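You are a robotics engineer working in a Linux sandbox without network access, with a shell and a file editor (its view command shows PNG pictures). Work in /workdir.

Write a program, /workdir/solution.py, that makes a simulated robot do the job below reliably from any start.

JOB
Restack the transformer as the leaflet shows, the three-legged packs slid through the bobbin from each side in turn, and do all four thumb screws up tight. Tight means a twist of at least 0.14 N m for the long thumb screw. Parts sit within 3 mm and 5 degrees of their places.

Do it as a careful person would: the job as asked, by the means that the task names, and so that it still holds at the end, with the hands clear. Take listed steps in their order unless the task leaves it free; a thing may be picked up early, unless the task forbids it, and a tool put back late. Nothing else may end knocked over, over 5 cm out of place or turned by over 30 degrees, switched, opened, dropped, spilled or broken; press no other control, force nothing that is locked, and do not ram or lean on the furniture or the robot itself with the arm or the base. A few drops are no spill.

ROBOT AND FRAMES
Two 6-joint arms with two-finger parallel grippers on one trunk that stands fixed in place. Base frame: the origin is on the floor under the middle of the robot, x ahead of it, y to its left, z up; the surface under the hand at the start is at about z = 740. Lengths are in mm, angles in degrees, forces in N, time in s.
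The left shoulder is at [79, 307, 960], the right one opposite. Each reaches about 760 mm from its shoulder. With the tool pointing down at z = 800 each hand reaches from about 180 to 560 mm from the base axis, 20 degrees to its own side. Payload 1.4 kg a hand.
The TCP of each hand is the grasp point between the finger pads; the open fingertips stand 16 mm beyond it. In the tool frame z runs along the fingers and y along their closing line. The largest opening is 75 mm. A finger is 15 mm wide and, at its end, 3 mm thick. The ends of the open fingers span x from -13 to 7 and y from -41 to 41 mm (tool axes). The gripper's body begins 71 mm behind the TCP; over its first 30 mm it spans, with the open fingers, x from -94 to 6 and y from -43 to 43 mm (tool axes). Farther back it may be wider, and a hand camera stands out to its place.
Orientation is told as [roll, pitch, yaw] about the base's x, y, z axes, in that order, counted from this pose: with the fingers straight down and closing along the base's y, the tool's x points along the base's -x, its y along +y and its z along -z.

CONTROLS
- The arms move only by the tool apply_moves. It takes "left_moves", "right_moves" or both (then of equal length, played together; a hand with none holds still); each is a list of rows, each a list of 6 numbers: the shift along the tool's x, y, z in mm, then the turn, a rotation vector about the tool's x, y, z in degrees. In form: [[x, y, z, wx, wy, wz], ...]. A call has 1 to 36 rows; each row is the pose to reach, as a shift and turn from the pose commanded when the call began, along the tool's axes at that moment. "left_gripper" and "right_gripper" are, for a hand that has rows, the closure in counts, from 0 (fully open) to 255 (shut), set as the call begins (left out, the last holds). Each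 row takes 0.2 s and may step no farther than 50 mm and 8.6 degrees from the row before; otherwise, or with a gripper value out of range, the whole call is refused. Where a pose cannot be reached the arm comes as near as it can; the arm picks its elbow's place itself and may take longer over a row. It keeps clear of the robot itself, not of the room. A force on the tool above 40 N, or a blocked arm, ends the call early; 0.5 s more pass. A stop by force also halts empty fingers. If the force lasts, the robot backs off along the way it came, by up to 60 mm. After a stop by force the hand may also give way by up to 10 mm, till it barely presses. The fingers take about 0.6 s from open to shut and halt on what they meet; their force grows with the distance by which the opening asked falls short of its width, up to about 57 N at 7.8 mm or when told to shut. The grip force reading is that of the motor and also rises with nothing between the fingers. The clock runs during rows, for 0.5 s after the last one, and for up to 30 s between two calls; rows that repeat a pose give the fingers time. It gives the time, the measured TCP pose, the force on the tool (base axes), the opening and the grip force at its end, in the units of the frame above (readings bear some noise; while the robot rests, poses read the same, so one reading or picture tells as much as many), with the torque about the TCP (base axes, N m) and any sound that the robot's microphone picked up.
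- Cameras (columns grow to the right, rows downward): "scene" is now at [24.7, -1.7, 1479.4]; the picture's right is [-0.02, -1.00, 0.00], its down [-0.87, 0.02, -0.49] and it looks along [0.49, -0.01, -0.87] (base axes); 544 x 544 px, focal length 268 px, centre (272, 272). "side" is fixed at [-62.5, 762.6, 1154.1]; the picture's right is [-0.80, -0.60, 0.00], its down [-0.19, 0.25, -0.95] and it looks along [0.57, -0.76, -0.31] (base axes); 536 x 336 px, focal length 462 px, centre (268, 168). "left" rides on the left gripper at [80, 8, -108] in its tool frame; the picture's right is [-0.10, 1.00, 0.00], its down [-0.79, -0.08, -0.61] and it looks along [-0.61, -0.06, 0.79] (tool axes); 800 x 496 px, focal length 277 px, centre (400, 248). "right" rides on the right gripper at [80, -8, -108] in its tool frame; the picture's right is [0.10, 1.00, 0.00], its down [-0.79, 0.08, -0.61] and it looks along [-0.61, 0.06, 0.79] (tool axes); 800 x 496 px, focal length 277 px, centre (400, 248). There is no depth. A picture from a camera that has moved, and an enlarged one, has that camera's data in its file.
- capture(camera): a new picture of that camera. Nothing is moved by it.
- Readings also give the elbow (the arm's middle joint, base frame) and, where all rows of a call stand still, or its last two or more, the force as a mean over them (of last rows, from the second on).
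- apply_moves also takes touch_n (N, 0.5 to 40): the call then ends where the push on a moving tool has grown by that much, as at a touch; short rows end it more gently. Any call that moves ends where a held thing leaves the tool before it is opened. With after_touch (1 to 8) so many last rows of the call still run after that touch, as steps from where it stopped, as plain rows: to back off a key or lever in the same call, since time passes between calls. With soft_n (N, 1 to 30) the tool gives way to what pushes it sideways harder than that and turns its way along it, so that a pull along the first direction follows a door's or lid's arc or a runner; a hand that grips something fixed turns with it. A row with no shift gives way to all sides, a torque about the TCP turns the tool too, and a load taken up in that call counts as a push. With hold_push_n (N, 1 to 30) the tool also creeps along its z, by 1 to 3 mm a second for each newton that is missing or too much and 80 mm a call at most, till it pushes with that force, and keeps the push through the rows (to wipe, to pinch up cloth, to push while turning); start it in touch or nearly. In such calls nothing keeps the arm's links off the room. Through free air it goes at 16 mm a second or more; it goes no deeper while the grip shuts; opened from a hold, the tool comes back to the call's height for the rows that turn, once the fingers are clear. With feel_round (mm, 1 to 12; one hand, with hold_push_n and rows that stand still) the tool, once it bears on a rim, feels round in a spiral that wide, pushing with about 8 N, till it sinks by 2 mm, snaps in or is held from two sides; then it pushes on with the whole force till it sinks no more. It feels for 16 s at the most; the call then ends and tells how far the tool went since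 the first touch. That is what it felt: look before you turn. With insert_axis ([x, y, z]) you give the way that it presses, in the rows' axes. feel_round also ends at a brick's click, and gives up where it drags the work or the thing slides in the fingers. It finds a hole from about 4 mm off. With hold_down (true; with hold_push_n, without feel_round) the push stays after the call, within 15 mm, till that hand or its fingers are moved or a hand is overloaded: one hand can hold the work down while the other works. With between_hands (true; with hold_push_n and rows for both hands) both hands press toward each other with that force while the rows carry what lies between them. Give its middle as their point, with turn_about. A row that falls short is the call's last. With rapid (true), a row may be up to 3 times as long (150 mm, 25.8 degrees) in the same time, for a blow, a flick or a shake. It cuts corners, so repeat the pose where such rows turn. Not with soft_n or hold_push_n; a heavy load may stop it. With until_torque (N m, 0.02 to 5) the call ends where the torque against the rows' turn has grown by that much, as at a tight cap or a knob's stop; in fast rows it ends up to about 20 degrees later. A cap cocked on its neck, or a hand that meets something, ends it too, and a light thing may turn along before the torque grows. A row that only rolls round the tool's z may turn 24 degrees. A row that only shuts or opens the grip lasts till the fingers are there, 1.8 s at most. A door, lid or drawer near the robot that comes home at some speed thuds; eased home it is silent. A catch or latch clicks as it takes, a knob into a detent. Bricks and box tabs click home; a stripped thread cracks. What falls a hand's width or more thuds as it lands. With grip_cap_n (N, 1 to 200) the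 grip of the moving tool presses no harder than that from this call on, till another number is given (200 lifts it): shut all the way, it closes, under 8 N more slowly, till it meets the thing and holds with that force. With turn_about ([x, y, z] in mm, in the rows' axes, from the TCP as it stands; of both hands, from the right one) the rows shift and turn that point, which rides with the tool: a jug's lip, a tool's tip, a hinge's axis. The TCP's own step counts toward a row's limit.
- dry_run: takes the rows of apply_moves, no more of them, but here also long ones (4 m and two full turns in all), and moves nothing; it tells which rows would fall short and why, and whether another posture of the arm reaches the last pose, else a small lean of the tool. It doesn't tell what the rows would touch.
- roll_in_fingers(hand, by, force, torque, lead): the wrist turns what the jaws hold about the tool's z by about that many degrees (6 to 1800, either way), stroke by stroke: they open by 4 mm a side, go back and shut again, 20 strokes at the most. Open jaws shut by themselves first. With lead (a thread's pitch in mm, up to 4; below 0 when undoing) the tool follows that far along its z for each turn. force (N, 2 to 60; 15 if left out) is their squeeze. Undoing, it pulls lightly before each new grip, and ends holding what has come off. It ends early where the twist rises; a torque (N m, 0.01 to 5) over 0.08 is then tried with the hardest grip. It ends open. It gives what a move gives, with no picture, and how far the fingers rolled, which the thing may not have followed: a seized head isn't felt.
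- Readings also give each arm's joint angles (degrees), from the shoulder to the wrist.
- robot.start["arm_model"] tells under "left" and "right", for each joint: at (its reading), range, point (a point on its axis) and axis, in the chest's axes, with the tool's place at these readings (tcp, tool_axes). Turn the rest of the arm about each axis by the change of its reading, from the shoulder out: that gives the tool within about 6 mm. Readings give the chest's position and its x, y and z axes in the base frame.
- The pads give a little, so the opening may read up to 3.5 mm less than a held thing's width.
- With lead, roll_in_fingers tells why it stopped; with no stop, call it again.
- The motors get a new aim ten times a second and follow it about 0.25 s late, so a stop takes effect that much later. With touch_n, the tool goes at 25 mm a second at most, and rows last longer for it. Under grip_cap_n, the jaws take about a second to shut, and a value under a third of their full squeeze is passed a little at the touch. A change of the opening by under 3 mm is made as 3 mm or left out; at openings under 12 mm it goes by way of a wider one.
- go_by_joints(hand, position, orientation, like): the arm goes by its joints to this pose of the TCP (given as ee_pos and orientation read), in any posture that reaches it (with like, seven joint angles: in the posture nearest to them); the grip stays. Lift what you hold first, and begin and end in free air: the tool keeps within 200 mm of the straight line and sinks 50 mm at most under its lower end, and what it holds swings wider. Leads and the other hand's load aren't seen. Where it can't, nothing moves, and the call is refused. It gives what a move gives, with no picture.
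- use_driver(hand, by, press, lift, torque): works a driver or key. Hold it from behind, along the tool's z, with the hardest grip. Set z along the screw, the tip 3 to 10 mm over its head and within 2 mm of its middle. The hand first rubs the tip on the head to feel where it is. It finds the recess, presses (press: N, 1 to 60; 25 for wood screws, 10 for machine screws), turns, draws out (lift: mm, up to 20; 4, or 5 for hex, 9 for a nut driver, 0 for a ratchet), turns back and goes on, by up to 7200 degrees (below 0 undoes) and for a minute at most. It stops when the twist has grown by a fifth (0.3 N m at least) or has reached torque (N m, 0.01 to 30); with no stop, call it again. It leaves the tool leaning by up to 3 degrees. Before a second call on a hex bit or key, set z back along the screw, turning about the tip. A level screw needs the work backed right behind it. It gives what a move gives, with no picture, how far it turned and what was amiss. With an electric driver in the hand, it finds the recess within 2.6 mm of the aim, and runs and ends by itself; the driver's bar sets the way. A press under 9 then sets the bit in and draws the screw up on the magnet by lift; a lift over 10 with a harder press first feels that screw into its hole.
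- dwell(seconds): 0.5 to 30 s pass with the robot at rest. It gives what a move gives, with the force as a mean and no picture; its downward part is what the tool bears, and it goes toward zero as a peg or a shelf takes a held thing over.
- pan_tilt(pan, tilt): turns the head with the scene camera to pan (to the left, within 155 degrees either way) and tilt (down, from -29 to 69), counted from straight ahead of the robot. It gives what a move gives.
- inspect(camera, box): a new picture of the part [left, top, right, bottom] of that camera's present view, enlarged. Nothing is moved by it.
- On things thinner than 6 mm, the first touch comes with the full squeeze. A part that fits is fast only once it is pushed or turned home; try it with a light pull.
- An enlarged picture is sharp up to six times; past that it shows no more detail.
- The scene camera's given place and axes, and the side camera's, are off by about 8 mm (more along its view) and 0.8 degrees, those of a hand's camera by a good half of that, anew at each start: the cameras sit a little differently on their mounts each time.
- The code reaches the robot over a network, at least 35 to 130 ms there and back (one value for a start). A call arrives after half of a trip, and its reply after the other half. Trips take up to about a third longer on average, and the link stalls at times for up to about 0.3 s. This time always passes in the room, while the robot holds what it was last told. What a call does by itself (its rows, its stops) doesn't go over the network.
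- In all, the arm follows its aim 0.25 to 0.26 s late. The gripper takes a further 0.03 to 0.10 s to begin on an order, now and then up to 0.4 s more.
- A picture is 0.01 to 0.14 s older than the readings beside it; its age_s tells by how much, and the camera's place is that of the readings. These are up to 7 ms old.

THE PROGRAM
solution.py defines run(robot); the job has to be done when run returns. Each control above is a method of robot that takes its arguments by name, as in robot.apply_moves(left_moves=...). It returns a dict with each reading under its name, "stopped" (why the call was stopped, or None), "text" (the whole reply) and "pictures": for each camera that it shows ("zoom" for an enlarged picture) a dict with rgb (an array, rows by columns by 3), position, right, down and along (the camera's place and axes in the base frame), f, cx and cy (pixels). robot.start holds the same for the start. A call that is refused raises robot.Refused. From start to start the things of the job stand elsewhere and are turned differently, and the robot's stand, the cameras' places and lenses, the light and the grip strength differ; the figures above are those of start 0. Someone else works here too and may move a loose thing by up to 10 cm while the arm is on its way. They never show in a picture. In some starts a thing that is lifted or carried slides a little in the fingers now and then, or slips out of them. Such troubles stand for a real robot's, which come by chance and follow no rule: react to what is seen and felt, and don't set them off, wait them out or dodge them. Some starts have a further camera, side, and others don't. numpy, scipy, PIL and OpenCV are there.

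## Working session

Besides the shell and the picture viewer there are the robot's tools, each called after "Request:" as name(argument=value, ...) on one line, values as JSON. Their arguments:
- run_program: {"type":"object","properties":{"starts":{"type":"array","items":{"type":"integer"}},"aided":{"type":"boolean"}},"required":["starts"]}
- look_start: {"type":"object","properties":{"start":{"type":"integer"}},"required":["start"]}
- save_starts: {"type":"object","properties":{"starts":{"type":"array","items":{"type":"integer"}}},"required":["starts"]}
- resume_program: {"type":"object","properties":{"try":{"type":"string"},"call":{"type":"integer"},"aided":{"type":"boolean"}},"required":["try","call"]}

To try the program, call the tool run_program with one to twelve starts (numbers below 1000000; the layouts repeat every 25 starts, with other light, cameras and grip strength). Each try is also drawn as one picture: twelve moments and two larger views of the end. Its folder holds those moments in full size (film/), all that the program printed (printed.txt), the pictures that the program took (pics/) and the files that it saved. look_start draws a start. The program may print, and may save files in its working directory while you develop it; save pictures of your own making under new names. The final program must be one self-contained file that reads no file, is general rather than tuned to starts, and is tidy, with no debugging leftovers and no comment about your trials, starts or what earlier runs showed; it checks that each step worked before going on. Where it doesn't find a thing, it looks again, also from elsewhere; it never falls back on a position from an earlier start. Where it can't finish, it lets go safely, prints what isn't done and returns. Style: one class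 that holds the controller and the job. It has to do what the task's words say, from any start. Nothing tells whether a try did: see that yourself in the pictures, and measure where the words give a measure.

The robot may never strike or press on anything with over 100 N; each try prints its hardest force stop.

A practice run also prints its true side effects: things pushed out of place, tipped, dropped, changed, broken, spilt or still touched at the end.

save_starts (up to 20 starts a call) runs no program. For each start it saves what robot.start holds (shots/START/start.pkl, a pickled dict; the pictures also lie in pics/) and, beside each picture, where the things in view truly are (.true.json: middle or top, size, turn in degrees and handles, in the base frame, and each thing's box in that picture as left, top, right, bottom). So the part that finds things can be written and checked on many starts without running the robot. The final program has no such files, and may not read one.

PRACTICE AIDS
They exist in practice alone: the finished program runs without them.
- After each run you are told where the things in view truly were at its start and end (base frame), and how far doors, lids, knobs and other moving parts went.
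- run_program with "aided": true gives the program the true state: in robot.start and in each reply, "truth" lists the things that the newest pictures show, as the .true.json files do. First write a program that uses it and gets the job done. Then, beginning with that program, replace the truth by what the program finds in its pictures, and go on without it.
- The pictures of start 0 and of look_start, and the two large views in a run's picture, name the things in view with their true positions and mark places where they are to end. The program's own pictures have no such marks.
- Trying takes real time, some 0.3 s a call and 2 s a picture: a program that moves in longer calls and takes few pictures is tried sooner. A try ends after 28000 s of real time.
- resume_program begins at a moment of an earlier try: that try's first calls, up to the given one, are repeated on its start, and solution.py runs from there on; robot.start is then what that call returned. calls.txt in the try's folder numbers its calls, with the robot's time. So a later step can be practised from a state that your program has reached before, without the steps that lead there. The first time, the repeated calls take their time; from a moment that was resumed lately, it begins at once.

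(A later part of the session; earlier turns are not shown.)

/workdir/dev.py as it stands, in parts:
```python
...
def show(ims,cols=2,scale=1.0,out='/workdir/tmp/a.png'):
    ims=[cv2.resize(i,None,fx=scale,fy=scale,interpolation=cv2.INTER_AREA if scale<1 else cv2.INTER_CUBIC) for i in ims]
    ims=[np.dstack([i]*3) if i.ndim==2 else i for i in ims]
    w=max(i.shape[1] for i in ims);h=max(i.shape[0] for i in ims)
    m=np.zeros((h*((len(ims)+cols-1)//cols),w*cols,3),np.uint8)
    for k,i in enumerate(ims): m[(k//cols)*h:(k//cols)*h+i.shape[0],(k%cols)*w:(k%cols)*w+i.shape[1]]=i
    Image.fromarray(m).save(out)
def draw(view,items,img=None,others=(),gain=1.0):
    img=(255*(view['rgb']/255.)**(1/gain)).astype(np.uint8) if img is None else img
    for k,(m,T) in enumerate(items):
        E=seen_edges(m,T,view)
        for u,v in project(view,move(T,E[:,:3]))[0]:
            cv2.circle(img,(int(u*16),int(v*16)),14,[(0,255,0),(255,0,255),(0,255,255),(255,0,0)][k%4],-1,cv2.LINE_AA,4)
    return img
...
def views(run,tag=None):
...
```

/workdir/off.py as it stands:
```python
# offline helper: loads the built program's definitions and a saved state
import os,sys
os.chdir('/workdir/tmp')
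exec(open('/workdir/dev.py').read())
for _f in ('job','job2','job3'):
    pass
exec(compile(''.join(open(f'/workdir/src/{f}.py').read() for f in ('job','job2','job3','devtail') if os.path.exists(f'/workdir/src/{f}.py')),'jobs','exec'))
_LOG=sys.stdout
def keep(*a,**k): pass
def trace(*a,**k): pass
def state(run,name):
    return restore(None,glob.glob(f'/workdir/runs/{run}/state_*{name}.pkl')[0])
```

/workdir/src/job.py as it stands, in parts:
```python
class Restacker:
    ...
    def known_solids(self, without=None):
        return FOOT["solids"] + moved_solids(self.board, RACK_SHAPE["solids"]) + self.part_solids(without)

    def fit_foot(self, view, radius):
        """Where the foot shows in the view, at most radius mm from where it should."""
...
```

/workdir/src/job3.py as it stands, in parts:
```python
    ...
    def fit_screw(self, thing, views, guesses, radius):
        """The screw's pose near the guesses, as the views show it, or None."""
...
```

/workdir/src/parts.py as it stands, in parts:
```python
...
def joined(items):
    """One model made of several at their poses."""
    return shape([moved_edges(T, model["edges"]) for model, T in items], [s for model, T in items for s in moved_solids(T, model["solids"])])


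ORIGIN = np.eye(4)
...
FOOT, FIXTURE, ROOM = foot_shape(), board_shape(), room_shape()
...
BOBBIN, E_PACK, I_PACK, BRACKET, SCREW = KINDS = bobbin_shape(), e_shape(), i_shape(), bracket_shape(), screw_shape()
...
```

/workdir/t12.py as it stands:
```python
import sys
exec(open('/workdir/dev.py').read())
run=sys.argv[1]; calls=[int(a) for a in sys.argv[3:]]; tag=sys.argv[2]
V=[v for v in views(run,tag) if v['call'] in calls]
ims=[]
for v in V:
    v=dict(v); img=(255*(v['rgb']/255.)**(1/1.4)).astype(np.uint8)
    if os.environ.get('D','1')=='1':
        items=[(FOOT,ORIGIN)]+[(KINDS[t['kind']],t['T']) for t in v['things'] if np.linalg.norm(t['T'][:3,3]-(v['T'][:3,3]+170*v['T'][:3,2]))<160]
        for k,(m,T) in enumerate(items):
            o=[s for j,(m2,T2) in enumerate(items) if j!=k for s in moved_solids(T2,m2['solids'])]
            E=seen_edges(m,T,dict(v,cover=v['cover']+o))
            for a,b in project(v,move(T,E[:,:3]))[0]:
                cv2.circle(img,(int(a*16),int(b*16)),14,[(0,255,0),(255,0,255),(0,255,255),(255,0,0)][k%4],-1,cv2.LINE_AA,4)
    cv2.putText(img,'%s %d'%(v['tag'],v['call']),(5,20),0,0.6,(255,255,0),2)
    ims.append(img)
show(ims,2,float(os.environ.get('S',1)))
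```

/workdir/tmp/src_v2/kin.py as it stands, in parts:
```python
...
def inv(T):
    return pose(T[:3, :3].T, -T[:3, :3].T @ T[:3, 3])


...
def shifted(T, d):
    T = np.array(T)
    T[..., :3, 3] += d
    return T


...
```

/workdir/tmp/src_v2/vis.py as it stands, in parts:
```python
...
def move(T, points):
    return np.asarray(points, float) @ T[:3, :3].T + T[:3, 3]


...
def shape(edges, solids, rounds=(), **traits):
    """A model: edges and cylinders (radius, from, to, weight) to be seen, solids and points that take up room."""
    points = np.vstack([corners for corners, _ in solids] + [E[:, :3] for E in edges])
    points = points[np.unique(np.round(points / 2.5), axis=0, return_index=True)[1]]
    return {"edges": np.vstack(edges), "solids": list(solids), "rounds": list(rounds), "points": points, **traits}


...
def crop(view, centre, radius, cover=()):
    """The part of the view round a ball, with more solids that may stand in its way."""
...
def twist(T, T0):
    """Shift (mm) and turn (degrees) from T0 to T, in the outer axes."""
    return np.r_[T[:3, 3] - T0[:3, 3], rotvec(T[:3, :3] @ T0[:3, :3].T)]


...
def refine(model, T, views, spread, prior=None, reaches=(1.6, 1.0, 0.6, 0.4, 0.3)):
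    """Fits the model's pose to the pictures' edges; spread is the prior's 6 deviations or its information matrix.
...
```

```bash
cd /workdir && grep -v "^ \|Trace\|^<" runs/020_start0/log.txt | cut -c1-210 | sed 's/np.float64//g; s/array//g' | head -150
```

```text
[ 246 c 402 t 529 cpu   1]   options [(4.7), (3.0), (7.9)]
[ 246 c 402 t 529 cpu   1] STEP thumb screw right 3.0 [ 124.25  -50.29  -12.73  101.54   12.39 -134.09] [27. 68. 53. 18. 97. 12.] [  46.   65.   43.   63.  119. -105.]
[ 251 c 405 t 533 cpu   1]   fixture 0.75 31 [ 1.05 -0.    1.99  0.01 -0.02 -0.  ]
[ 252 c 405 t 533 cpu   1]   look thumb screw 0.73 55 [-0.7   0.29  1.13 -0.19  1.18  1.78]
[ 256 c 407 t 535 cpu   2]   look thumb screw 0.69 52 [-3.1  -0.93 -0.97 -0.03  0.35  0.74]
[ 258 c 408 t 537 cpu   2]   at pick [ 0.    0.1  -0.45  0.14  0.21  0.12]
[ 262 c 409 t 539 cpu   2]   gripped 16.4 57.0
[ 268 c 411 t 540 cpu   2]   grip 0.65 42 [-1.12 -0.14  0.77 -0.07 -0.32 -0.  ]
[ 280 c 412 t 545 cpu   5]   posts left [([-312.,  -16.,  117.]), ([-38., 311., 117.])] [([-55.,  -0., 153., -32.,  48., -70.]), ([  4.,  31.,  93.,  46., 153.,  75.])]
[ 294 c 414 t 552 cpu   5]   work left 0.45 251 [-1.32  2.62 -6.99  1.    0.14  0.  ]
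[ 311 c 416 t 560 cpu   6]   work left 0.78 184 [ 0.68  1.34  0.11 -1.12  0.6   0.48]
[ 311 c 416 t 560 cpu   7]   screw 0.52 217 [ 23.79 -22.6   53.44] [-0.63  2.41] centre [ 25.18 -22.24  86.41] ['long 23 -22 83 y138 t3']
[ 311 c 416 t 560 cpu   7]   grip [ 1.42  0.53  3.99 -0.82 -1.42 -0.51]
[ 312 c 416 t 560 cpu   7]   placed bracket 0.4 252 [ 0.78  0.2  -0.23]
[ 324 c 421 t 567 cpu   7]   work left 0.69 206 [-0.02 -1.14  0.67 -0.13 -0.08 -0.06]
[ 343 c 423 t 576 cpu   8]   work left 0.46 256 [-1.95  1.83 -7.12  0.99  0.33 -0.13]
[ 343 c 423 t 576 cpu   9]   screw 0.52 219 [ 24.18 -18.27  45.54] [ 1.02 -0.16] centre [ 24.09 -18.85  78.54] ['long 24 -18 76 y137 t1']
[ 343 c 423 t 576 cpu   9]   grip [-2.58  0.52 -2.7   0.7  -0.37  0.45]
[ 343 c 423 t 576 cpu   9]   at [-3.87  2.47  2.53  1.02 -0.15 -0.18] [3.76 3.54 2.54] []
[ 360 c 428 t 583 cpu   9]   work left 0.71 200 [ 0.77  0.05  0.34  0.21 -0.11  0.15]
[ 378 c 430 t 592 cpu  11]   work left 0.78 180 [ 0.38 -0.52  0.96 -1.21  0.48  0.3 ]
[ 378 c 430 t 592 cpu  11]   screw 0.52 223 [ 27.   -22.2   32.01] [0.26 0.38] centre [ 27.22 -22.35  65.01] ['long 27 -22 64 y137 t1']
[ 378 c 430 t 592 cpu  11]   grip [-0.55 -0.19  2.07  0.18 -0.43  0.12]
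[ 378 c 430 t 592 cpu  11]   at [-0.49 -0.67 -4.99  0.26  0.38 -0.19] [0.89 0.48 4.99] []
[ 396 c 435 t 599 cpu  11]   work left 0.68 205 [-0.29 -0.48 -0.28 -0.02  0.06 -0.06]
[ 416 c 437 t 608 cpu  13]   work left 0.49 272 [-2.66  0.5  -7.47  1.26  0.31 -0.18]
[ 417 c 437 t 608 cpu  13]   screw 0.53 222 [ 26.79 -23.56  35.74] [-1.54  0.06] centre [ 26.82 -22.67  68.73] ['long 27 -23 68 y137 t1']
[ 417 c 437 t 608 cpu  13]   grip [-0.01 -0.09 -0.44 -0.82  1.09 -0.52]
[ 417 c 437 t 608 cpu  13]   at [-1.04 -0.14 -1.28 -1.54  0.06 -0.14] [1.1  1.75 1.26] []
[ 437 c 442 t 615 cpu  14]   work left 0.72 201 [ 0.8   0.    0.26 -0.06 -0.14  0.  ]
[ 453 c 444 t 624 cpu  15]   work left 0.81 175 [ 0.92  0.01  0.84 -1.19  0.49  0.43]
[ 453 c 444 t 624 cpu  15]   screw 0.52 224 [ 28.75 -19.85  36.27] [1.57 0.37] centre [ 28.96 -20.76  69.26] ['long 28 -21 69 y137 t2']
[ 453 c 444 t 624 cpu  15]   grip [ 0.43 -0.09  0.85  0.74 -0.88  0.48]
[ 453 c 444 t 624 cpu  15]   at [ 1.25  0.31 -0.75  1.57  0.37 -0.05] [0.98 1.95 0.74] []
[ 465 c 447 t 628 cpu  15]   work left 0.69 203 [-0.36 -0.46  0.1  -0.03 -0.01 -0.12]
[ 493 c 449 t 636 cpu  17]   work left 0.46 260 [-1.81  3.1  -6.85  0.99  0.5  -0.13]
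[ 494 c 449 t 636 cpu  17]   screw 0.56 224 [ 26.26 -21.16  35.68] [ 0.55 -0.2 ] centre [ 26.14 -21.47  68.68] ['long 27 -21 68 y137 t0']
[ 494 c 449 t 636 cpu  17]   grip [-1.97  1.09  0.11  0.48 -0.24  0.31]
[ 494 c 449 t 636 cpu  17]   at [-1.84  0.07 -1.32  0.55 -0.2   0.29] [1.69 0.64 1.32] []
[ 502 c 450 t 639 cpu  17]   at [ 1.31 -0.21  4.59  0.21 -0.59 -0.05] [1.92 0.06 4.59] []
[ 509 c 452 t 640 cpu  17]   work left 0.63 224 [-0.11  0.4   0.16  0.33  0.61 -0.05]
[ 526 c 454 t 648 cpu  18]   work left 0.63 220 [-0.77 -2.02  0.8  -1.12  0.5   0.13]
[ 527 c 454 t 648 cpu  19]   screw 0.51 220 [ 31.08 -22.84  47.44] [-0.83 -1.82] centre [ 30.03 -22.37  80.42] ['long 31 -22 80 y136 t0']
[ 527 c 454 t 648 cpu  19]   grip [-0.11 -0.23 -1.54 -0.37  1.58 -0.25]
[ 527 c 454 t 648 cpu  19]   placed bracket 0.39 251 [ 0.79 -1.03 -0.82]
[ 536 c 457 t 652 cpu  19]   work left 0.69 202 [-0.24 -0.41  0.   -0.11  0.03 -0.03]
[ 553 c 459 t 661 cpu  20]   work left 0.48 250 [-2.37  2.88 -7.09  0.85  0.26 -0.21]
[ 553 c 459 t 661 cpu  21]   screw 0.53 231 [ 27.   -22.53  41.94] [-0.15  0.98] centre [ 27.57 -22.44  74.94] ['long 28 -21 75 y136 t2']
[ 553 c 459 t 661 cpu  21]   grip [-0.22 -0.82  1.24 -0.61 -0.85 -0.38]
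[ 553 c 459 t 661 cpu  21]   at [ 0.13  0.19 -1.07 -0.16  0.98 -0.07] [0.89 0.08 1.06] []
[ 575 c 464 t 668 cpu  21]   work left 0.71 179 [ 0.35  0.52 -0.02  0.1  -0.01  0.01]
[ 594 c 466 t 677 cpu  22]   work left 0.82 174 [ 0.61  0.44  0.67 -1.13  0.53  0.45]
[ 594 c 466 t 677 cpu  22]   screw 0.52 224 [ 29.13 -20.94  38.06] [1.58 0.13] centre [ 29.2  -21.85  71.05] ['long 29 -22 70 y136 t1']
[ 594 c 466 t 677 cpu  22]   grip [ 1.43  0.29 -0.54  0.83 -0.88  0.55]
[ 594 c 466 t 677 cpu  22]   at [ 1.37 -0.03  1.04  1.58  0.13 -0.32] [1.27 1.63 1.06] []
[ 611 c 471 t 683 cpu  23]   work left 0.67 206 [-0.25 -0.65  0.19 -0.08  0.01 -0.08]
[ 627 c 473 t 692 cpu  23]   work left 0.46 266 [-2.02  2.89 -6.83  1.    0.56 -0.13]
[ 627 c 473 t 692 cpu  24]   screw 0.55 221 [ 27.51 -23.95  38.86] [-0.39 -0.28] centre [ 27.35 -23.72  71.86] ['long 28 -24 71 y136 t1']
[ 627 c 473 t 692 cpu  24]   grip [-0.7  -0.05 -0.76  0.06  0.3   0.05]
[ 627 c 473 t 692 cpu  24]   at [-0.67 -0.98  1.85 -0.39 -0.28 -0.09] [0.47 1.39 1.86] []
[ 638 c 476 t 696 cpu  24]   work left 0.63 213 [ 0.04 -0.62 -0.18  0.27  0.19 -0.02]
[ 654 c 478 t 704 cpu  25]   work left 0.8 174 [ 1.    1.08  0.56 -1.17  0.49  0.46]
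[ 654 c 478 t 704 cpu  25]   screw 0.51 225 [ 27.7  -23.74  36.19] [-0.3  -0.06] centre [ 27.67 -23.57  69.19] ['long 29 -23 69 y136 t1']
[ 654 c 478 t 704 cpu  25]   grip [-0.53  1.06  1.51 -0.32  0.26 -0.21]
[ 654 c 478 t 704 cpu  26]   at [-0.25 -0.87 -0.81 -0.3  -0.06  0.11] [0.21 1.18 0.81] []
[ 668 c 483 t 711 cpu  26]   work left 0.67 204 [-0.33 -0.47  0.17 -0.03  0.02  0.03]
[ 683 c 485 t 719 cpu  27]   work left 0.47 265 [-2.21  2.7  -6.95  0.83  0.25 -0.19]
[ 684 c 485 t 719 cpu  27]   screw 0.57 222 [ 29.14 -23.13  36.43] [-1.09  0.23] centre [ 29.27 -22.5   69.43] ['long 29 -22 69 y136 t1']
[ 684 c 485 t 719 cpu  27]   grip [ 1.2  -0.97 -0.53 -0.63  0.45 -0.4 ]
[ 684 c 485 t 719 cpu  27]   at [ 1.49  0.57 -0.58 -1.09  0.24  0.35] [1.32 0.57 0.57] []
[ 692 c 486 t 722 cpu  27]   at [-0.63 -0.09 -0.1   0.13  0.05 -0.18] [0.68 0.04 0.1 ] []
[ 701 c 487 t 723 cpu  27]   at [-0.55 -0.21 -0.14 -0.18 -0.11 -0.02] [0.48 0.39 0.14] []
[ 711 c 488 t 725 cpu  27]   at [-0.11 -0.19  0.62 -0.13 -0.01  0.21] [0.11 0.33 0.62] []
[ 717 c 491 t 727 cpu  27]   work left 0.68 199 [ 0.27 -0.36 -0.43  0.18 -0.14  0.02]
[ 731 c 493 t 736 cpu  28]   work left 0.7 193 [-0.1   0.11  0.19 -1.05  0.54  0.38]
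[ 731 c 493 t 736 cpu  29]   screw 0.54 147 [ 28.13 -22.69  -1.08] [-0.53 -0.22] centre [ 28.   -22.38  31.92] ['long 28 -22 32 y136 t0']
[ 731 c 493 t 736 cpu  29] CHECKPOINT step11
[ 732 c 493 t 736 cpu  29]   options [(4.3), (8.0)]
[ 732 c 493 t 736 cpu  29] STEP thumb screw right 4.3 [ 139.07 -126.4   -12.4    84.28   30.81 -118.04] [ 16.  74.  38.  36.  76. -18.] [ 24.  60.  55.  57.  51. 103.]
[ 750 c 497 t 749 cpu  30]   fixture 0.45 95 [ 0.24  0.45  1.39 -0.03 -0.01  0.02]
[ 750 c 497 t 749 cpu  30]   look thumb screw 0.0 0 [0. 0. 0. 0. 0. 0.]
[ 755 c 499 t 751 cpu  33]   options [(8.0)]
[ 758 c 499 t 751 cpu  36]   options [(8.0), (7.3)]
[ 758 c 499 t 751 cpu  36] ASIDE thumb screw right 6.3 [  82.69 -226.95  -13.05  -58.94   64.57   69.04] [  6.  54.  76.  30.  66. -74.] [ 46.  44.  92.  21.  82. -11.]
[ 768 c 502 t 759 cpu  36]   fixture 0.48 182 [ 0.04 -0.02 -1.2  -0.03  0.03  0.02]
[ 769 c 502 t 759 cpu  36]   look thumb screw 0.58 128 [-0.35  0.1  -1.29 -1.13  0.39 -2.9 ]
[ 774 c 504 t 762 cpu  37]   look thumb screw 0.51 129 [ 0.24  2.85 -1.32  0.57 -0.1   0.2 ]
[ 798 c 508 t 769 cpu  38]   at pick [ 0.82  0.96  0.55  0.43  0.07 -0.25]
[ 807 c 509 t 771 cpu  38]   gripped 16.4 57.4
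[ 818 c 511 t 774 cpu  38]   options [(7.0)]
[ 821 c 511 t 774 cpu  41]   options [(7.0), (7.1)]
[ 821 c 511 t 774 cpu  41] STEP thumb screw right 7.0 [  82.58 -224.    -11.17  -57.39   66.24   66.83] [ 19.  58.  74.  27. 108. -58.] [ 43.  40. 123. -59.  99.   5.]
[ 827 c 514 t 780 cpu  41]   fixture 0.27 137 [ 0.28 -1.59 -0.97  0.01 -0.   -0.  ]
[ 827 c 514 t 780 cpu  41]   look thumb screw 0.55 125 [-2.1  -1.83  1.22  0.56 -0.17  1.1 ]
[ 832 c 516 t 782 cpu  42]   look thumb screw 0.45 127 [-0.02  1.52 -0.4   0.23 -0.04  0.22]
[ 835 c 518 t 783 cpu  43]   found thumb screw 0.66 [  81.13 -224.11  -13.37  -60.2    67.85   66.59]
[ 835 c 518 t 783 cpu  43]   options [(8.0)]
[ 839 c 518 t 783 cpu  46]   options [(8.0), (7.1)]
[ 839 c 518 t 783 cpu  46] ASIDE thumb screw right 6.1 [  81.13 -224.11  -13.37  -60.2    67.85   66.59] [  9.  55.  74.  32.  75. -70.] [ 46.  48.  86.  29.  83. -11.]
[ 848 c 521 t 790 cpu  46]   fixture 0.43 174 [-0.09  0.36  1.92 -0.07  0.01  0.05]
[ 848 c 521 t 790 cpu  46]   look thumb screw 0.57 127 [-2.53 -0.08  1.11  2.01 -0.33  1.73]
[ 854 c 524 t 794 cpu  47]   look thumb screw 0.54 128 [-0.38 -0.66  1.3  -0.48  0.08 -0.15]
[ 858 c 525 t 797 cpu  48]   at pick [ 0.85  0.06  0.21  0.12 -0.06 -0.06]
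[ 866 c 526 t 799 cpu  48]   gripped 16.4 56.9
[ 871 c 528 t 800 cpu  48]   grip 0.56 109 [-1.3   0.06  0.74 -0.02 -1.46 -0.06]
[ 878 c 530 t 803 cpu  49]   grip 0.44 108 [-0.04 -0.02  0.04  0.01  0.06  0.05]
[ 887 c 534 t 809 cpu  49]   options [(1.0)]
[ 887 c 534 t 809 cpu  49] STEP thumb screw right 1.0 [-126.96  -90.92  -12.92  -10.48   79.49   37.75] [35. 56. 70. 59. 88.  7.] [ 37.  36. 121. -50.  81.  -1.]
[ 893 c 537 t 812 cpu  49]   fixture 0.67 47 [-1.84 -0.   -0.14 -0.01  0.    0.13]
[ 893 c 537 t 812 cpu  49]   look thumb screw 0.56 123 [-1.95 -0.33  1.17  0.34 -0.22  5.57]
[ 896 c 539 t 814 cpu  49]   look thumb screw 0.62 130 [-0.14  0.4  -0.6  -0.18  0.6  -1.52]
[ 899 c 541 t 818 cpu  49]   at pick [ 0.52  0.63  0.6   0.11  0.12 -0.01]
[ 904 c 542 t 819 cpu  49]   gripped 16.4 56.9
[ 908 c 544 t 821 cpu  50]   grip 0.61 107 [-1.15  0.18  0.32 -0.17  1.42  0.57]
[ 921 c 545 t 826 cpu  52]   posts left [([-59., 234., 202.]), ([-353.,   16.,  117.])] [([-15.,  25.,  86.,  51., 126.,  58.]), ([-68.,   3., 133.,   7.,  32., -49.])]
[ 932 c 547 t 831 cpu  52]   work left 0.58 198 [ 0.73  2.02 -2.6   0.9  -0.02  0.12]
[ 943 c 549 t 837 cpu  53]   work left 0.66 222 [ 0.22  0.95 -1.51 -1.16  0.81  0.48]
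[ 944 c 549 t 837 cpu  53]   screw 0.6 213 [-30.03  18.85  58.09] [-0.9   0.14] centre [-29.95  19.36  91.08] ['long -30 19 91 y179 t1']
[ 944 c 549 t 837 cpu  53]   grip [ 1.68  0.62 -1.86  0.17  0.23 -0.57]
[ 944 c 549 t 837 cpu  53]   placed bracket 0.41 325 [-0.84 -0.12  0.48]
[ 951 c 552 t 841 cpu  54]   work left 0.68 214 [ 0.08  0.21  0.11 -0.04  0.01  0.07]
[ 961 c 554 t 846 cpu  54]   work left 0.61 199 [-0.61  0.46 -2.55  0.72  0.06 -0.15]
[ 961 c 554 t 846 cpu  55]   screw 0.59 213 [-27.9   20.58  42.62] [-0.2 -0.8] centre [-28.36  20.69  75.61] ['long -28 21 76 y179 t1']
[ 961 c 554 t 846 cpu  55]   grip [ 0.33 -0.3   0.08  0.04 -0.56 -0.11]
[ 961 c 554 t 846 cpu  55]   at [-0.81 -0.89 -0.39 -0.2  -0.8  -0.34] [0.23 1.1  0.39] []
[ 966 c 556 t 849 cpu  55]   work left 0.66 194 [0.11 0.3  0.13 0.14 0.03 0.05]
[ 977 c 558 t 854 cpu  56]   work left 0.64 215 [-0.63 -0.72 -1.43 -1.1   0.87  0.34]
[ 977 c 558 t 854 cpu  56]   screw 0.54 208 [-27.69  20.19  36.35] [-0.27  0.13] centre [-27.62  20.35  69.35] ['long -27 20 70 y179 t0']
[ 977 c 558 t 854 cpu  56]   grip [ 0.33 -1.38 -0.55  0.09  0.21 -0.3 ]
[ 977 c 558 t 854 cpu  56]   at [ 0.36 -1.2  -0.65 -0.27  0.13  0.17] [0.27 1.48 0.65] []
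[ 982 c 560 t 856 cpu  56]   work left 0.67 211 [ 0.02  0.15 -0.11 -0.07  0.06 -0.02]
[ 993 c 562 t 862 cpu  57]   work left 0.54 183 [ 1.2   3.51 -2.98  0.21 -0.22 -0.1 ]
[ 994 c 562 t 862 cpu  57]   screw 0.61 209 [-29.32  24.11  38.08] [0.45 0.23] centre [-29.18  23.85  71.07] ['long -29 24 70 y179 t0']
[ 994 c 562 t 862 cpu  57]   grip [-1.72  1.52  0.42 -0.12  0.    0.43]
[ 994 c 562 t 862 cpu  57]   at [-1.16  1.97  1.07  0.44  0.23 -0.3 ] [1.4  2.44 1.08] []
[1008 c 567 t 869 cpu  58]   work left 0.64 184 [-0.06  0.1   0.08  0.03  0.02  0.09]
[1019 c 569 t 875 cpu  59]   work left 0.61 228 [ 0.32  1.04 -1.62 -1.11  0.85  0.5 ]
[1020 c 569 t 875 cpu  59]   screw 0.57 203 [-27.43  21.51  36.92] [-0.08 -0.35] centre [-27.63  21.56  69.92] ['long -28 22 70 y180 t0']
[1020 c 569 t 875 cpu  59]   grip [ 0.83 -0.1   0.15  0.15 -0.08 -0.53]
[1020 c 569 t 875 cpu  59]   at [ 0.12 -0.08 -0.08 -0.08 -0.35 -0.06] [0.49 0.16 0.08] []
[1028 c 570 t 877 cpu  59]   at [-0.15 -0.05  0.15  0.03 -0.27  0.21] [0.13 0.04 0.15] []
[1041 c 571 t 879 cpu  59]   at [ 1.22  1.31  1.8   0.36 -0.15 -0.13] [1.38 1.69 1.8 ] []
[1050 c 572 t 881 cpu  59]   at [ 0.16  0.19  1.69  0.07 -0.23  0.18] [0.41 0.26 1.69] []
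[1057 c 575 t 883 cpu  59]   work left 0.69 212 [ 0.35  0.02 -0.11 -0.1   0.13  0.  ]
[1065 c 577 t 889 cpu  60]   work left 0.62 197 [-0.88  0.51 -2.71  0.79 -0.   -0.17]
[1065 c 577 t 889 cpu  60]   screw 0.53 168 [-28.33  21.63  -1.23] [-0.41  0.87] centre [-27.83  21.86  31.77] ['long -27 22 32 y180 t0']
[1065 c 577 t 889 cpu  60] CHECKPOINT step12
[1081 c 587 t 898 cpu  62] survey 0.6509351102043058 [-0.54 -0.03  0.02 -0.09 -0.02 -0.1 ]
[1084 c 587 t 898 cpu  65]   found thumb screw 0.64 [ 139.57 -126.62  -12.99   84.42   30.26 -116.22]
[1085 c 587 t 898 cpu  65]   options []
```

```bash
cd /workdir && D=1 S=0.8 python3 t12.py 020_start0 work 416 547 549 && cp tmp/a.png tmp/b.png;  grep -v "^ \|Trace\|^<" runs/020_start0/log.txt | cut -c1-210 | sed 's/np.float64//g; s/array//g' | tail -n +151 | head -70
```

```text
[1087 c 587 t 898 cpu  67]   options [(5.6)]
[1087 c 587 t 898 cpu  67] ASIDE thumb screw right 4.6 [ 139.57 -126.62  -12.99   84.42   30.26 -116.22] [ 19.  66.  54.  23.  85. -26.] [ 44.  37. 119. -22.  76.  -8.]
[1101 c 590 t 911 cpu  68]   fixture 0.51 77 [ 0.8  -1.09  0.26 -0.04  0.03  0.04]
[1101 c 590 t 911 cpu  68]   look thumb screw 0.0 0 [0. 0. 0. 0. 0. 0.]
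[1118 c 601 t 919 cpu  70] survey 0.6519725957834982 [-0.  0.  0. -0. -0. -0.]
[1121 c 601 t 919 cpu  73]   found thumb screw 0.63 [ 139.55 -126.64  -13.     84.42   30.3  -116.2 ]
[1121 c 601 t 919 cpu  73]   options []
[1124 c 601 t 919 cpu  77]   options [(5.6)]
[1124 c 601 t 919 cpu  77] ASIDE thumb screw right 4.6 [ 139.55 -126.64  -13.     84.42   30.3  -116.2 ] [ 19.  66.  54.  23.  85. -26.] [ 44.  37. 119. -22.  76.  -8.]
[1141 c 604 t 932 cpu  77]   fixture 0.51 79 [ 0.32 -0.73  0.84 -0.03  0.    0.02]
[1141 c 604 t 932 cpu  77]   look thumb screw 0.0 0 [0. 0. 0. 0. 0. 0.]
[1146 c 606 t 933 cpu  79]   found thumb screw 0.53 [ 40.77  28.15  -1.01  10.8   82.98 -12.12]
[1146 c 606 t 933 cpu  79]   options []
[1152 c 606 t 933 cpu  85]   options []
[1170 c 606 t 933 cpu 104]   options []
[1170 c 606 t 933 cpu 104] TROUBLE no hand can take a thumb screw ['woun 0 0 17 y90 t0', 'stra 0 22 4 y-90 t0', 'thre 0 -5 4 y-90 t0', 'stra 0 -22 12 y-90 t0', 'thre 0 6 12 y90 t0', 'stra 1 22 20 y-90 t0', 'thr
[1207 c 616 t 966 cpu 104] survey 0.6518976330425551 [ 0.   -0.01 -0.    0.    0.    0.  ]
[1209 c 616 t 966 cpu 106]   found thumb screw 0.63 [ 139.62 -126.65  -13.07   84.42   30.27 -116.21]
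[1209 c 616 t 966 cpu 106]   options []
[1216 c 616 t 966 cpu 113]   options [(5.6)]
[1216 c 616 t 966 cpu 113] ASIDE thumb screw right 4.6 [ 139.62 -126.65  -13.07   84.42   30.27 -116.21] [ 19.  66.  54.  23.  85. -26.] [ 44.  37. 119. -22.  76.  -8.]
[1232 c 619 t 981 cpu 113]   fixture 0.49 78 [-0.02 -0.01  0.79 -0.02  0.    0.01]
[1232 c 619 t 981 cpu 113]   look thumb screw 0.0 0 [0. 0. 0. 0. 0. 0.]
[1237 c 621 t 982 cpu 115]   found thumb screw 0.54 [ 41.32  29.8   -0.74  10.84  82.95 -12.16]
[1237 c 621 t 982 cpu 116]   options []
[1247 c 621 t 982 cpu 125]   options [(10.8)]
[1247 c 621 t 982 cpu 125] ASIDE thumb screw left 9.8 [ 41.32  29.8   -0.74  10.84  82.95 -12.16] [-25.  41. 113. -24.  92. -17.] [-44.  35. 127. -29. 100.  10.]
[1274 c 625 t1004 cpu 126]   fixture 0.69 157 [ 0.5  -0.23  0.64 -0.04  0.11  0.01]
[1274 c 625 t1004 cpu 126]   look thumb screw 0.18 51 [ 49.77 -17.24   0.66  -0.21  -0.67   8.24]
[1277 c 627 t1005 cpu 126]   refit thumb screw 0.83 0.16 [-10.99  -0.9   -0.04   0.06   0.36   7.27]
[1294 c 636 t1011 cpu 129] survey 0.6544733443465333 [ 0.01 -0.03 -0.01  0.    0.   -0.  ]
[1296 c 636 t1011 cpu 131]   found thumb screw 0.64 [ 139.18 -126.6   -12.62   83.87   30.4  -118.55]
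[1296 c 636 t1011 cpu 131]   options []
[1299 c 636 t1011 cpu 134]   options [(5.4)]
[1299 c 636 t1011 cpu 134] ASIDE thumb screw right 4.4 [ 139.18 -126.6   -12.62   83.87   30.4  -118.55] [ 19.  66.  54.  23.  85. -26.] [ 44.  37. 120. -25.  76.  -8.]
[1314 c 639 t1023 cpu 134]   fixture 0.56 80 [ 1.05 -1.65  1.59 -0.04 -0.    0.02]
[1314 c 639 t1023 cpu 134]   look thumb screw 0.0 0 [0. 0. 0. 0. 0. 0.]
[1334 c 650 t1031 cpu 137] survey 0.6501536198708758 [-0.01  0.03  0.01 -0.   -0.    0.  ]
[1337 c 650 t1031 cpu 140]   found thumb screw 0.64 [ 139.65 -126.63  -13.09   84.43   30.26 -116.23]
[1337 c 650 t1031 cpu 140]   options []
[1340 c 650 t1031 cpu 144]   options [(5.6)]
[1340 c 650 t1031 cpu 144] ASIDE thumb screw right 4.6 [ 139.65 -126.63  -13.09   84.43   30.26 -116.23] [ 19.  66.  54.  23.  85. -26.] [ 44.  37. 119. -22.  76.  -8.]
[1356 c 653 t1044 cpu 144]   fixture 0.51 78 [ 0.11 -0.51  0.25 -0.02  0.    0.01]
[1356 c 653 t1044 cpu 144]   look thumb screw 0.0 0 [0. 0. 0. 0. 0. 0.]
[1362 c 655 t1046 cpu 147]   found thumb screw 0.55 [ 40.94  28.74  -0.7   10.65  82.97 -11.97]
[1362 c 655 t1046 cpu 147]   options []
[1369 c 655 t1046 cpu 154]   options []
[1384 c 655 t1046 cpu 169]   options []
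[1384 c 655 t1046 cpu 169] TROUBLE no hand can take a thumb screw ['woun 0 0 17 y90 t0', 'stra 0 22 4 y-90 t0', 'thre 0 -5 4 y-90 t0', 'stra 0 -22 12 y-90 t0', 'thre 0 6 12 y90 t0', 'stra 1 22 20 y-90 t0', 'thr
```

View /workdir/tmp/a.png

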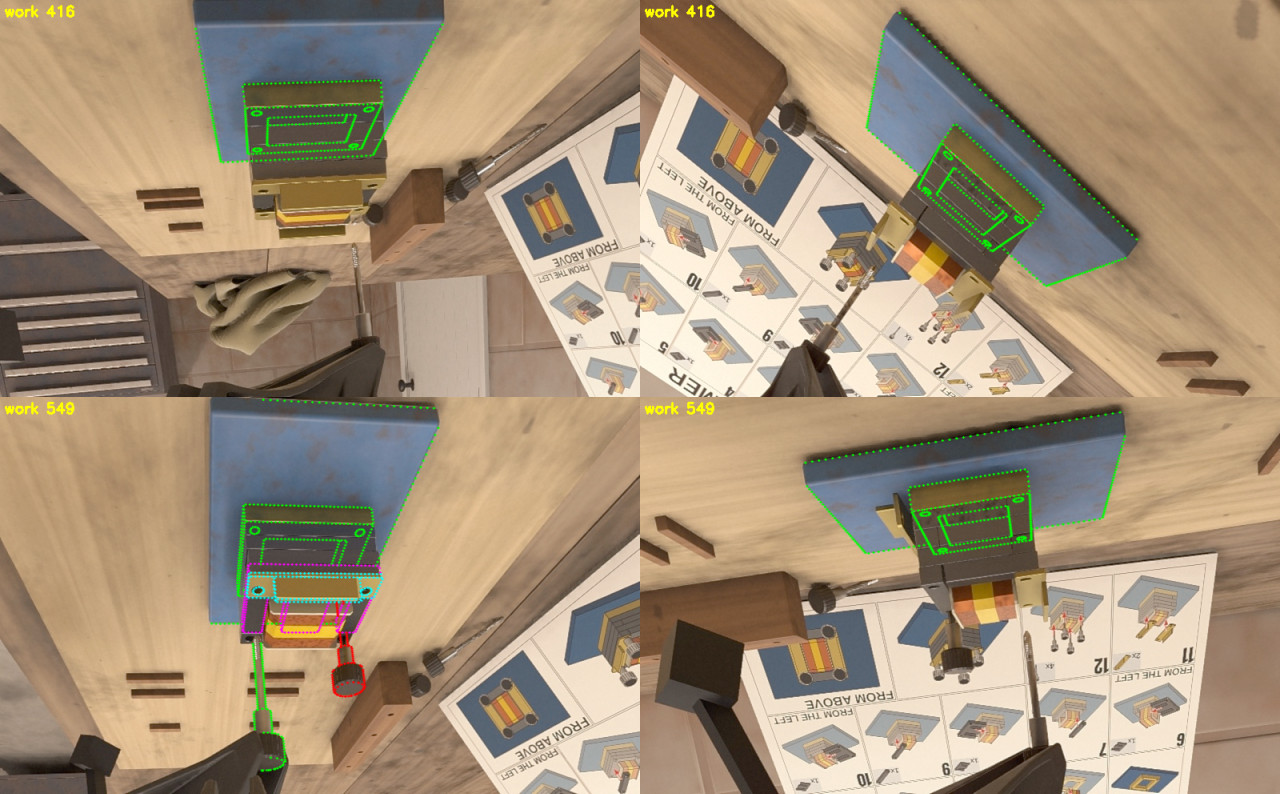

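```bash
cd /workdir && cat > t32.py <<'EOF'
exec(open('/workdir/dev.py').read())
last=None
for v in views(sys.argv[1]):
    tr=[(tuple((np.array(t['centre'])-v['foot']).astype(int).tolist()),t.get('yaw'),t.get('tilt')) for t in v['truth'] if sys.argv[2] in t['name']]
    if tr!=last: print(v['call'],v['tag'],tr)
    last=tr
EOF
python3 t32.py 020_start0 bracket | head -20; D=1 S=0.8 python3 t12.py 020_start0 lost 497 590 516;  cp tmp/a.png tmp/b.png; D=1 S=0.8 python3 t12.py 020_start0 look 502 504 514 524
```

```text
405 look [((0, -24, 39), -90.0, 0), ((-1, 24, 39), 90.0, 0)]
430 work [((0, -24, 39), -91.0, 0), ((-1, 24, 39), 90.0, 0)]
437 work [((0, -25, 39), -91.0, 0), ((-1, 24, 39), 90.0, 0)]
444 work [((-2, -25, 39), -92.0, 0), ((-1, 24, 39), 90.0, 0)]
449 work [((-2, -26, 39), -92.0, 0), ((-1, 24, 39), 90.0, 0)]
454 work [((1, -26, 39), -92.0, 0), ((-1, 24, 39), 90.0, 0)]
466 work [((2, -26, 39), -92.0, 0), ((-1, 24, 39), 90.0, 0)]
473 work [((2, -40, -3), 92.0, 90), ((-1, 24, 39), 90.0, 0)]
577 left [((2, -40, -3), 92.0, 90), ((0, 25, 39), 89.0, 0)]
```

View /workdir/tmp/b.png

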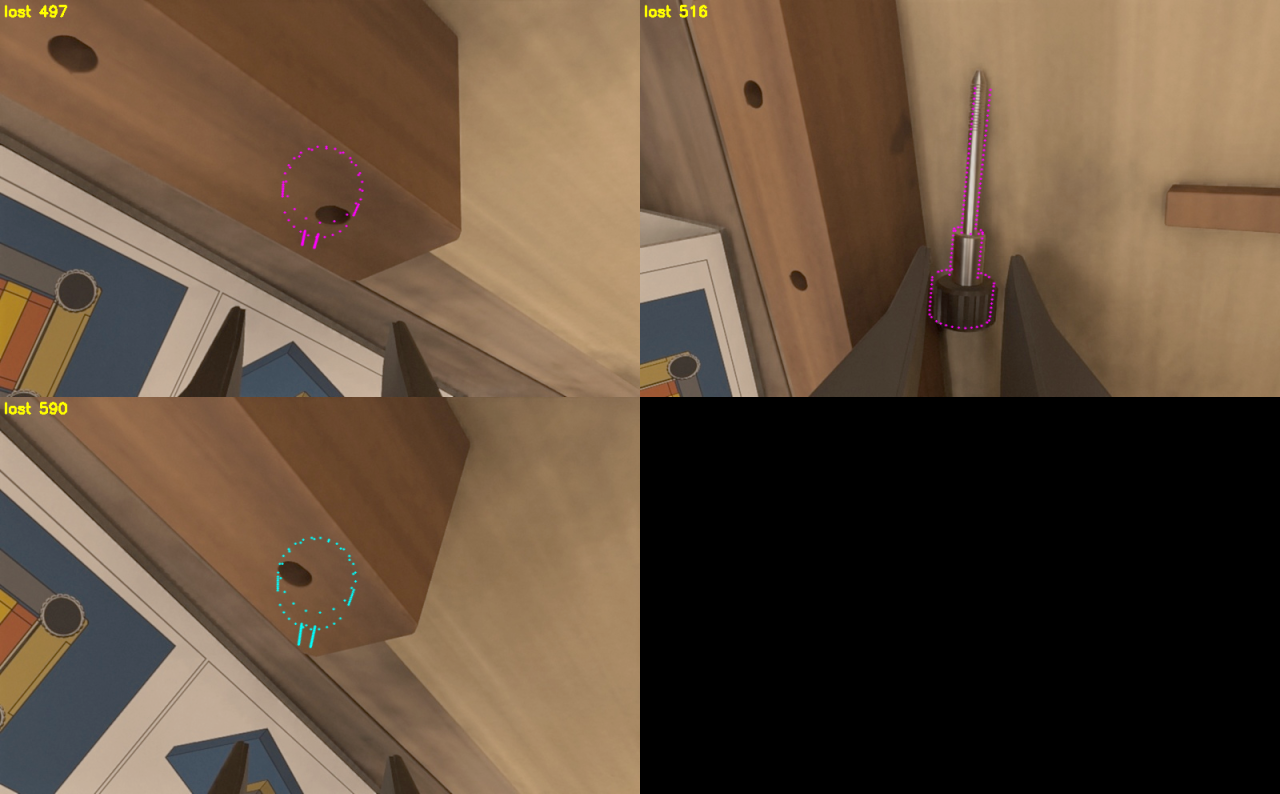

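View /workdir/tmp/a.png

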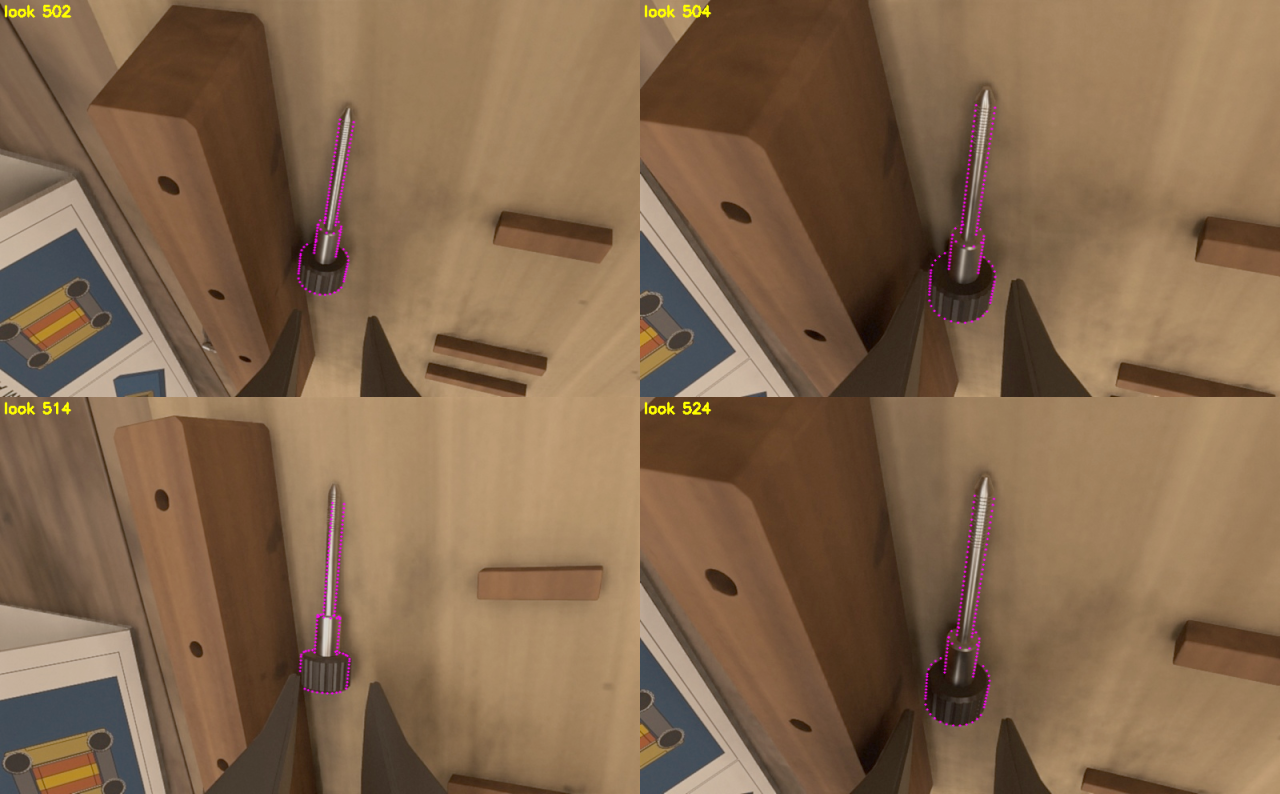

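```bash
cd /workdir && cat > t33.py <<'EOF'
exec(open('/workdir/off.py').read())
_LOG=open('/dev/null','w')
job=state('019_start0','step10')
V=[v for v in views('020_start0') if v['tag'] in('work','left')]
def setup(v):
    job.things=[dict(t,kind=KINDS[t['kind']]) for t in v['things']]
    job.held=None
def reanchor(v,mode):
    v=dict(v)
    for k in range(3):
        if mode=='foot': fit=job.fit_foot(v,8 if k==0 else 4)
        else:
            M=joined([(FOOT,ORIGIN)]+[(t['kind'],t['goal']) for t in job.things if t['placed'] and t['kind'] is not SCREW])
            fit=refine(M,ORIGIN,[crop(v,ORIGIN[:3,3],130)],np.array([0.5,0.5,0.5,0.12,0.12,0.15])*6,None,(2,1.5,1,0.6,0.4,0.3))
        v['T']=inv(fit['T'])@v['T']
    return v,fit
for a,b in zip(V[::2],V[1::2]):
    setup(a)
    thing=[t for t in job.things if t['kind'] is SCREW and np.linalg.norm(t['T'][:2,3])<60 and not t['placed']][0]
    tr=[np.array(t['centre'])-a['foot'] for t in b['truth'] if 'screw' in t['name']]
    tr=min(tr,key=lambda p:np.linalg.norm(p-move(thing['T'],(0,0,-27))))
    out='%d true %s'%(a['call'],tr.astype(int))
    for mode in ('foot','join'):
        (va,fa),(vb,fb)=reanchor(a,mode),reanchor(b,mode)
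        T=job.fit_screw(thing,[va,vb],[thing['T']],7)
        br=[t for t in job.things if t['kind'] is BRACKET and t['goal'][1,3]*thing['T'][1,3]>0][0]
        cs=[crop(v,br['goal'][:3,3],80,job.known_solids(br)) for v in (va,vb)]
        f=max((refine(BRACKET,shifted(br['goal'],(x,y,0)),cs,(3,3,.01,.01,.01,4),None,(1,.6,.4,.3)) for x in(-1.3,0,1.3) for y in(-1.3,0,1.3)),key=evidence)
        out+=' | %.2f %.2f %s br %.2f %s'%(fa['match'],fb['match'],None if T is None else (move(T,(0,0,-27))-tr).round(1),f['match'],twist(f['T'],br['goal'])[[0,1,5]].round(1))
    print(out)
EOF
python3 t33.py
```

```text
416 true [ 23 -22  83] | 0.64 0.70 [ 2.2 -0.3  3.4] br 0.40 [ 1.1  0.2 -0.2] | 0.42 0.48 [ 2.1 -0.1  3.7] br 0.42 [ 1.1  0.3 -0.2]
423 true [ 24 -18  76] | 0.70 0.69 [ 0.4 -0.8  2.5] br 0.40 [ 1.4  0.2 -0. ] | 0.47 0.42 [ 0.4 -0.8  0.6] br 0.43 [ 1.1  0.4 -0. ]
430 true [ 27 -22  64] | 0.70 0.69 [ 0.2 -0.3  1. ] br 0.41 [ 0.7 -0.4 -0.3] | 0.42 0.48 [ 0.5 -0.   1. ] br 0.45 [ 1.  -0.2 -0.3]
437 true [ 27 -23  68] | 0.69 0.70 [-0.   0.3  0.7] br 0.42 [ 0.9 -0.8 -1.1] | 0.47 0.43 [0.  0.6 0.8] br 0.45 [ 1.  -0.6 -1.1]
444 true [ 28 -21  69] | 0.71 0.70 [1.  0.3 0.2] br 0.39 [ 0.  -1.1 -0.8] | 0.43 0.44 [0.9 0.5 0.4] br 0.41 [-1.1 -0.9 -0.8]
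449 true [ 27 -21  68] | 0.70 0.70 [-0.5 -0.5  0.6] br 0.39 [-0.8 -1.2 -0.6] | 0.45 0.41 [ 0.2 -0.3  0.7] br 0.41 [-1.5 -1.  -0.6]
454 true [ 31 -22  80] | 0.63 0.70 [-1.5 -0.4  0.5] br 0.36 [ 0.5 -1.  -0.8] | 0.40 0.45 [ 0.4 -0.3  0.6] br 0.42 [ 1.4 -0.9 -0.7]
459 true [ 28 -21  75] | 0.70 0.65 [-0.6 -1.5 -0.1] br 0.40 [ 1.5 -1.2 -0.9] | 0.45 0.41 [-0.3 -1.3 -0.1] br 0.42 [ 1.7 -1.  -1. ]
466 true [ 29 -22  70] | 0.70 0.70 [0.2 0.1 1.2] br 0.36 [-0.1  0.1 -0.6] | 0.41 0.46 [0.5 0.3 1.3] br 0.37 [ 2.1 -1.2 -0.3]
473 true [ 28 -24  71] | 0.68 0.67 [-0.8  0.2  0.8] br 0.26 [-1.4  0.  -0.8] | 0.41 0.40 [0.6 0.5 0.9] br 0.26 [-0.2  0.2 -0.8]
478 true [ 29 -23  69] | 0.69 0.69 [-0.2 -0.7 -0. ] br 0.26 [-0.6  0.  -1. ] | 0.40 0.43 [ 0.2 -0.5  0.1] br 0.27 [-0.4 -1.3 -1.4]
485 true [ 29 -22  69] | 0.68 0.69 [ 0.2 -0.5  0.4] br 0.26 [-1.5 -1.5 -1.5] | 0.43 0.41 [0.5 0.4 0.6] br 0.28 [-1.9 -1.3 -1.3]
493 true [ 28 -22  32] | 0.66 0.69 [ 0.1 -0.5 -0.2] br 0.25 [-1.6  0.2 -0.2] | 0.39 0.43 [ 0.2 -0.3  0.6] br 0.25 [-0.3  0.4 -0.3]
549 true [-30  19  91] | 0.62 0.68 [ 0.   0.2 -0.4] br 0.36 [-0.9  0.4 -0.2] | 0.37 0.44 [0.8 0.5 0.8] br 0.49 [-0.4 -0.1  0.5]
554 true [-28  21  76] | 0.67 0.62 [-0.5 -0.3 -0.8] br 0.38 [-1.   0.1 -0.1] | 0.44 0.36 [ 0.2 -0.1 -0.1] br 0.49 [-0.5 -0.1  0.5]
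558 true [-27  20  70] | 0.63 0.70 [-0.6  0.1 -0.9] br 0.41 [-0.9 -0.3  0.4] | 0.37 0.42 [ 0.1  0.4 -0.1] br 0.48 [-0.6 -0.1  0.4]
562 true [-29  24  70] | 0.68 0.64 [-0.1 -0.2  1. ] br 0.43 [-0.8 -1.5  0.5] | 0.43 0.34 [ 0.3 -0.   1.8] br 0.40 [-0.6 -1.7  1.1]
569 true [-28  22  70] | 0.64 0.67 [ 0.4 -0.7  0.8] br 0.44 [-0.7 -1.4  0.6] | 0.34 0.43 [ 1.  -0.4 -0.3] br 0.42 [-0.2 -1.6  1.2]
577 true [-27  22  32] | 0.69 0.65 [-0.9 -0.2 -0.2] br 0.39 [1.  1.1 0.2] | 0.38 0.35 [-1.4 -0.1 -0.1] br 0.37 [ 0.4 -0.1 -0.4]
```

```bash
cd /workdir && cat > t34.py <<'EOF'
exec(open('/workdir/t33.py').read().split('for a,b in zip')[0])
ims=[]
for a,b in zip(V[::2],V[1::2]):
    if a['call'] not in (416,554): continue
    setup(a)
    thing=[t for t in job.things if t['kind'] is SCREW and np.linalg.norm(t['T'][:2,3])<60 and not t['placed']][0]
    (va,fa),(vb,fb)=reanchor(a,'foot'),reanchor(b,'foot')
    T=job.fit_screw(thing,[va,vb],[thing['T']],7)
    br=[t for t in job.things if t['kind'] is BRACKET and t['goal'][1,3]*thing['T'][1,3]>0][0]
    for v in (va,vb):
        c=crop(v,np.array([T[0,3]/2,T[1,3],62.]),62,job.known_solids(br)[:-2])
        k=600/max(c['rgb'].shape[:2]); c=dict(c,rgb=cv2.resize(c['rgb'],None,fx=k,fy=k,interpolation=cv2.INTER_CUBIC),f=c['f']*k,c=(c['c']+.5)*k-.5)
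        img=draw(dict(c,cover=crop(v,T[:3,3],80,job.known_solids(thing))['cover']),[(SCREW,T)],gain=1.3); draw(dict(c,cover=crop(v,br['T'][:3,3],80,job.known_solids(br))['cover']),[(BRACKET,br['goal'])],img)
        ims.append(img)
show(ims,2)
EOF
python3 t34.py
```

```text
(no output)
```

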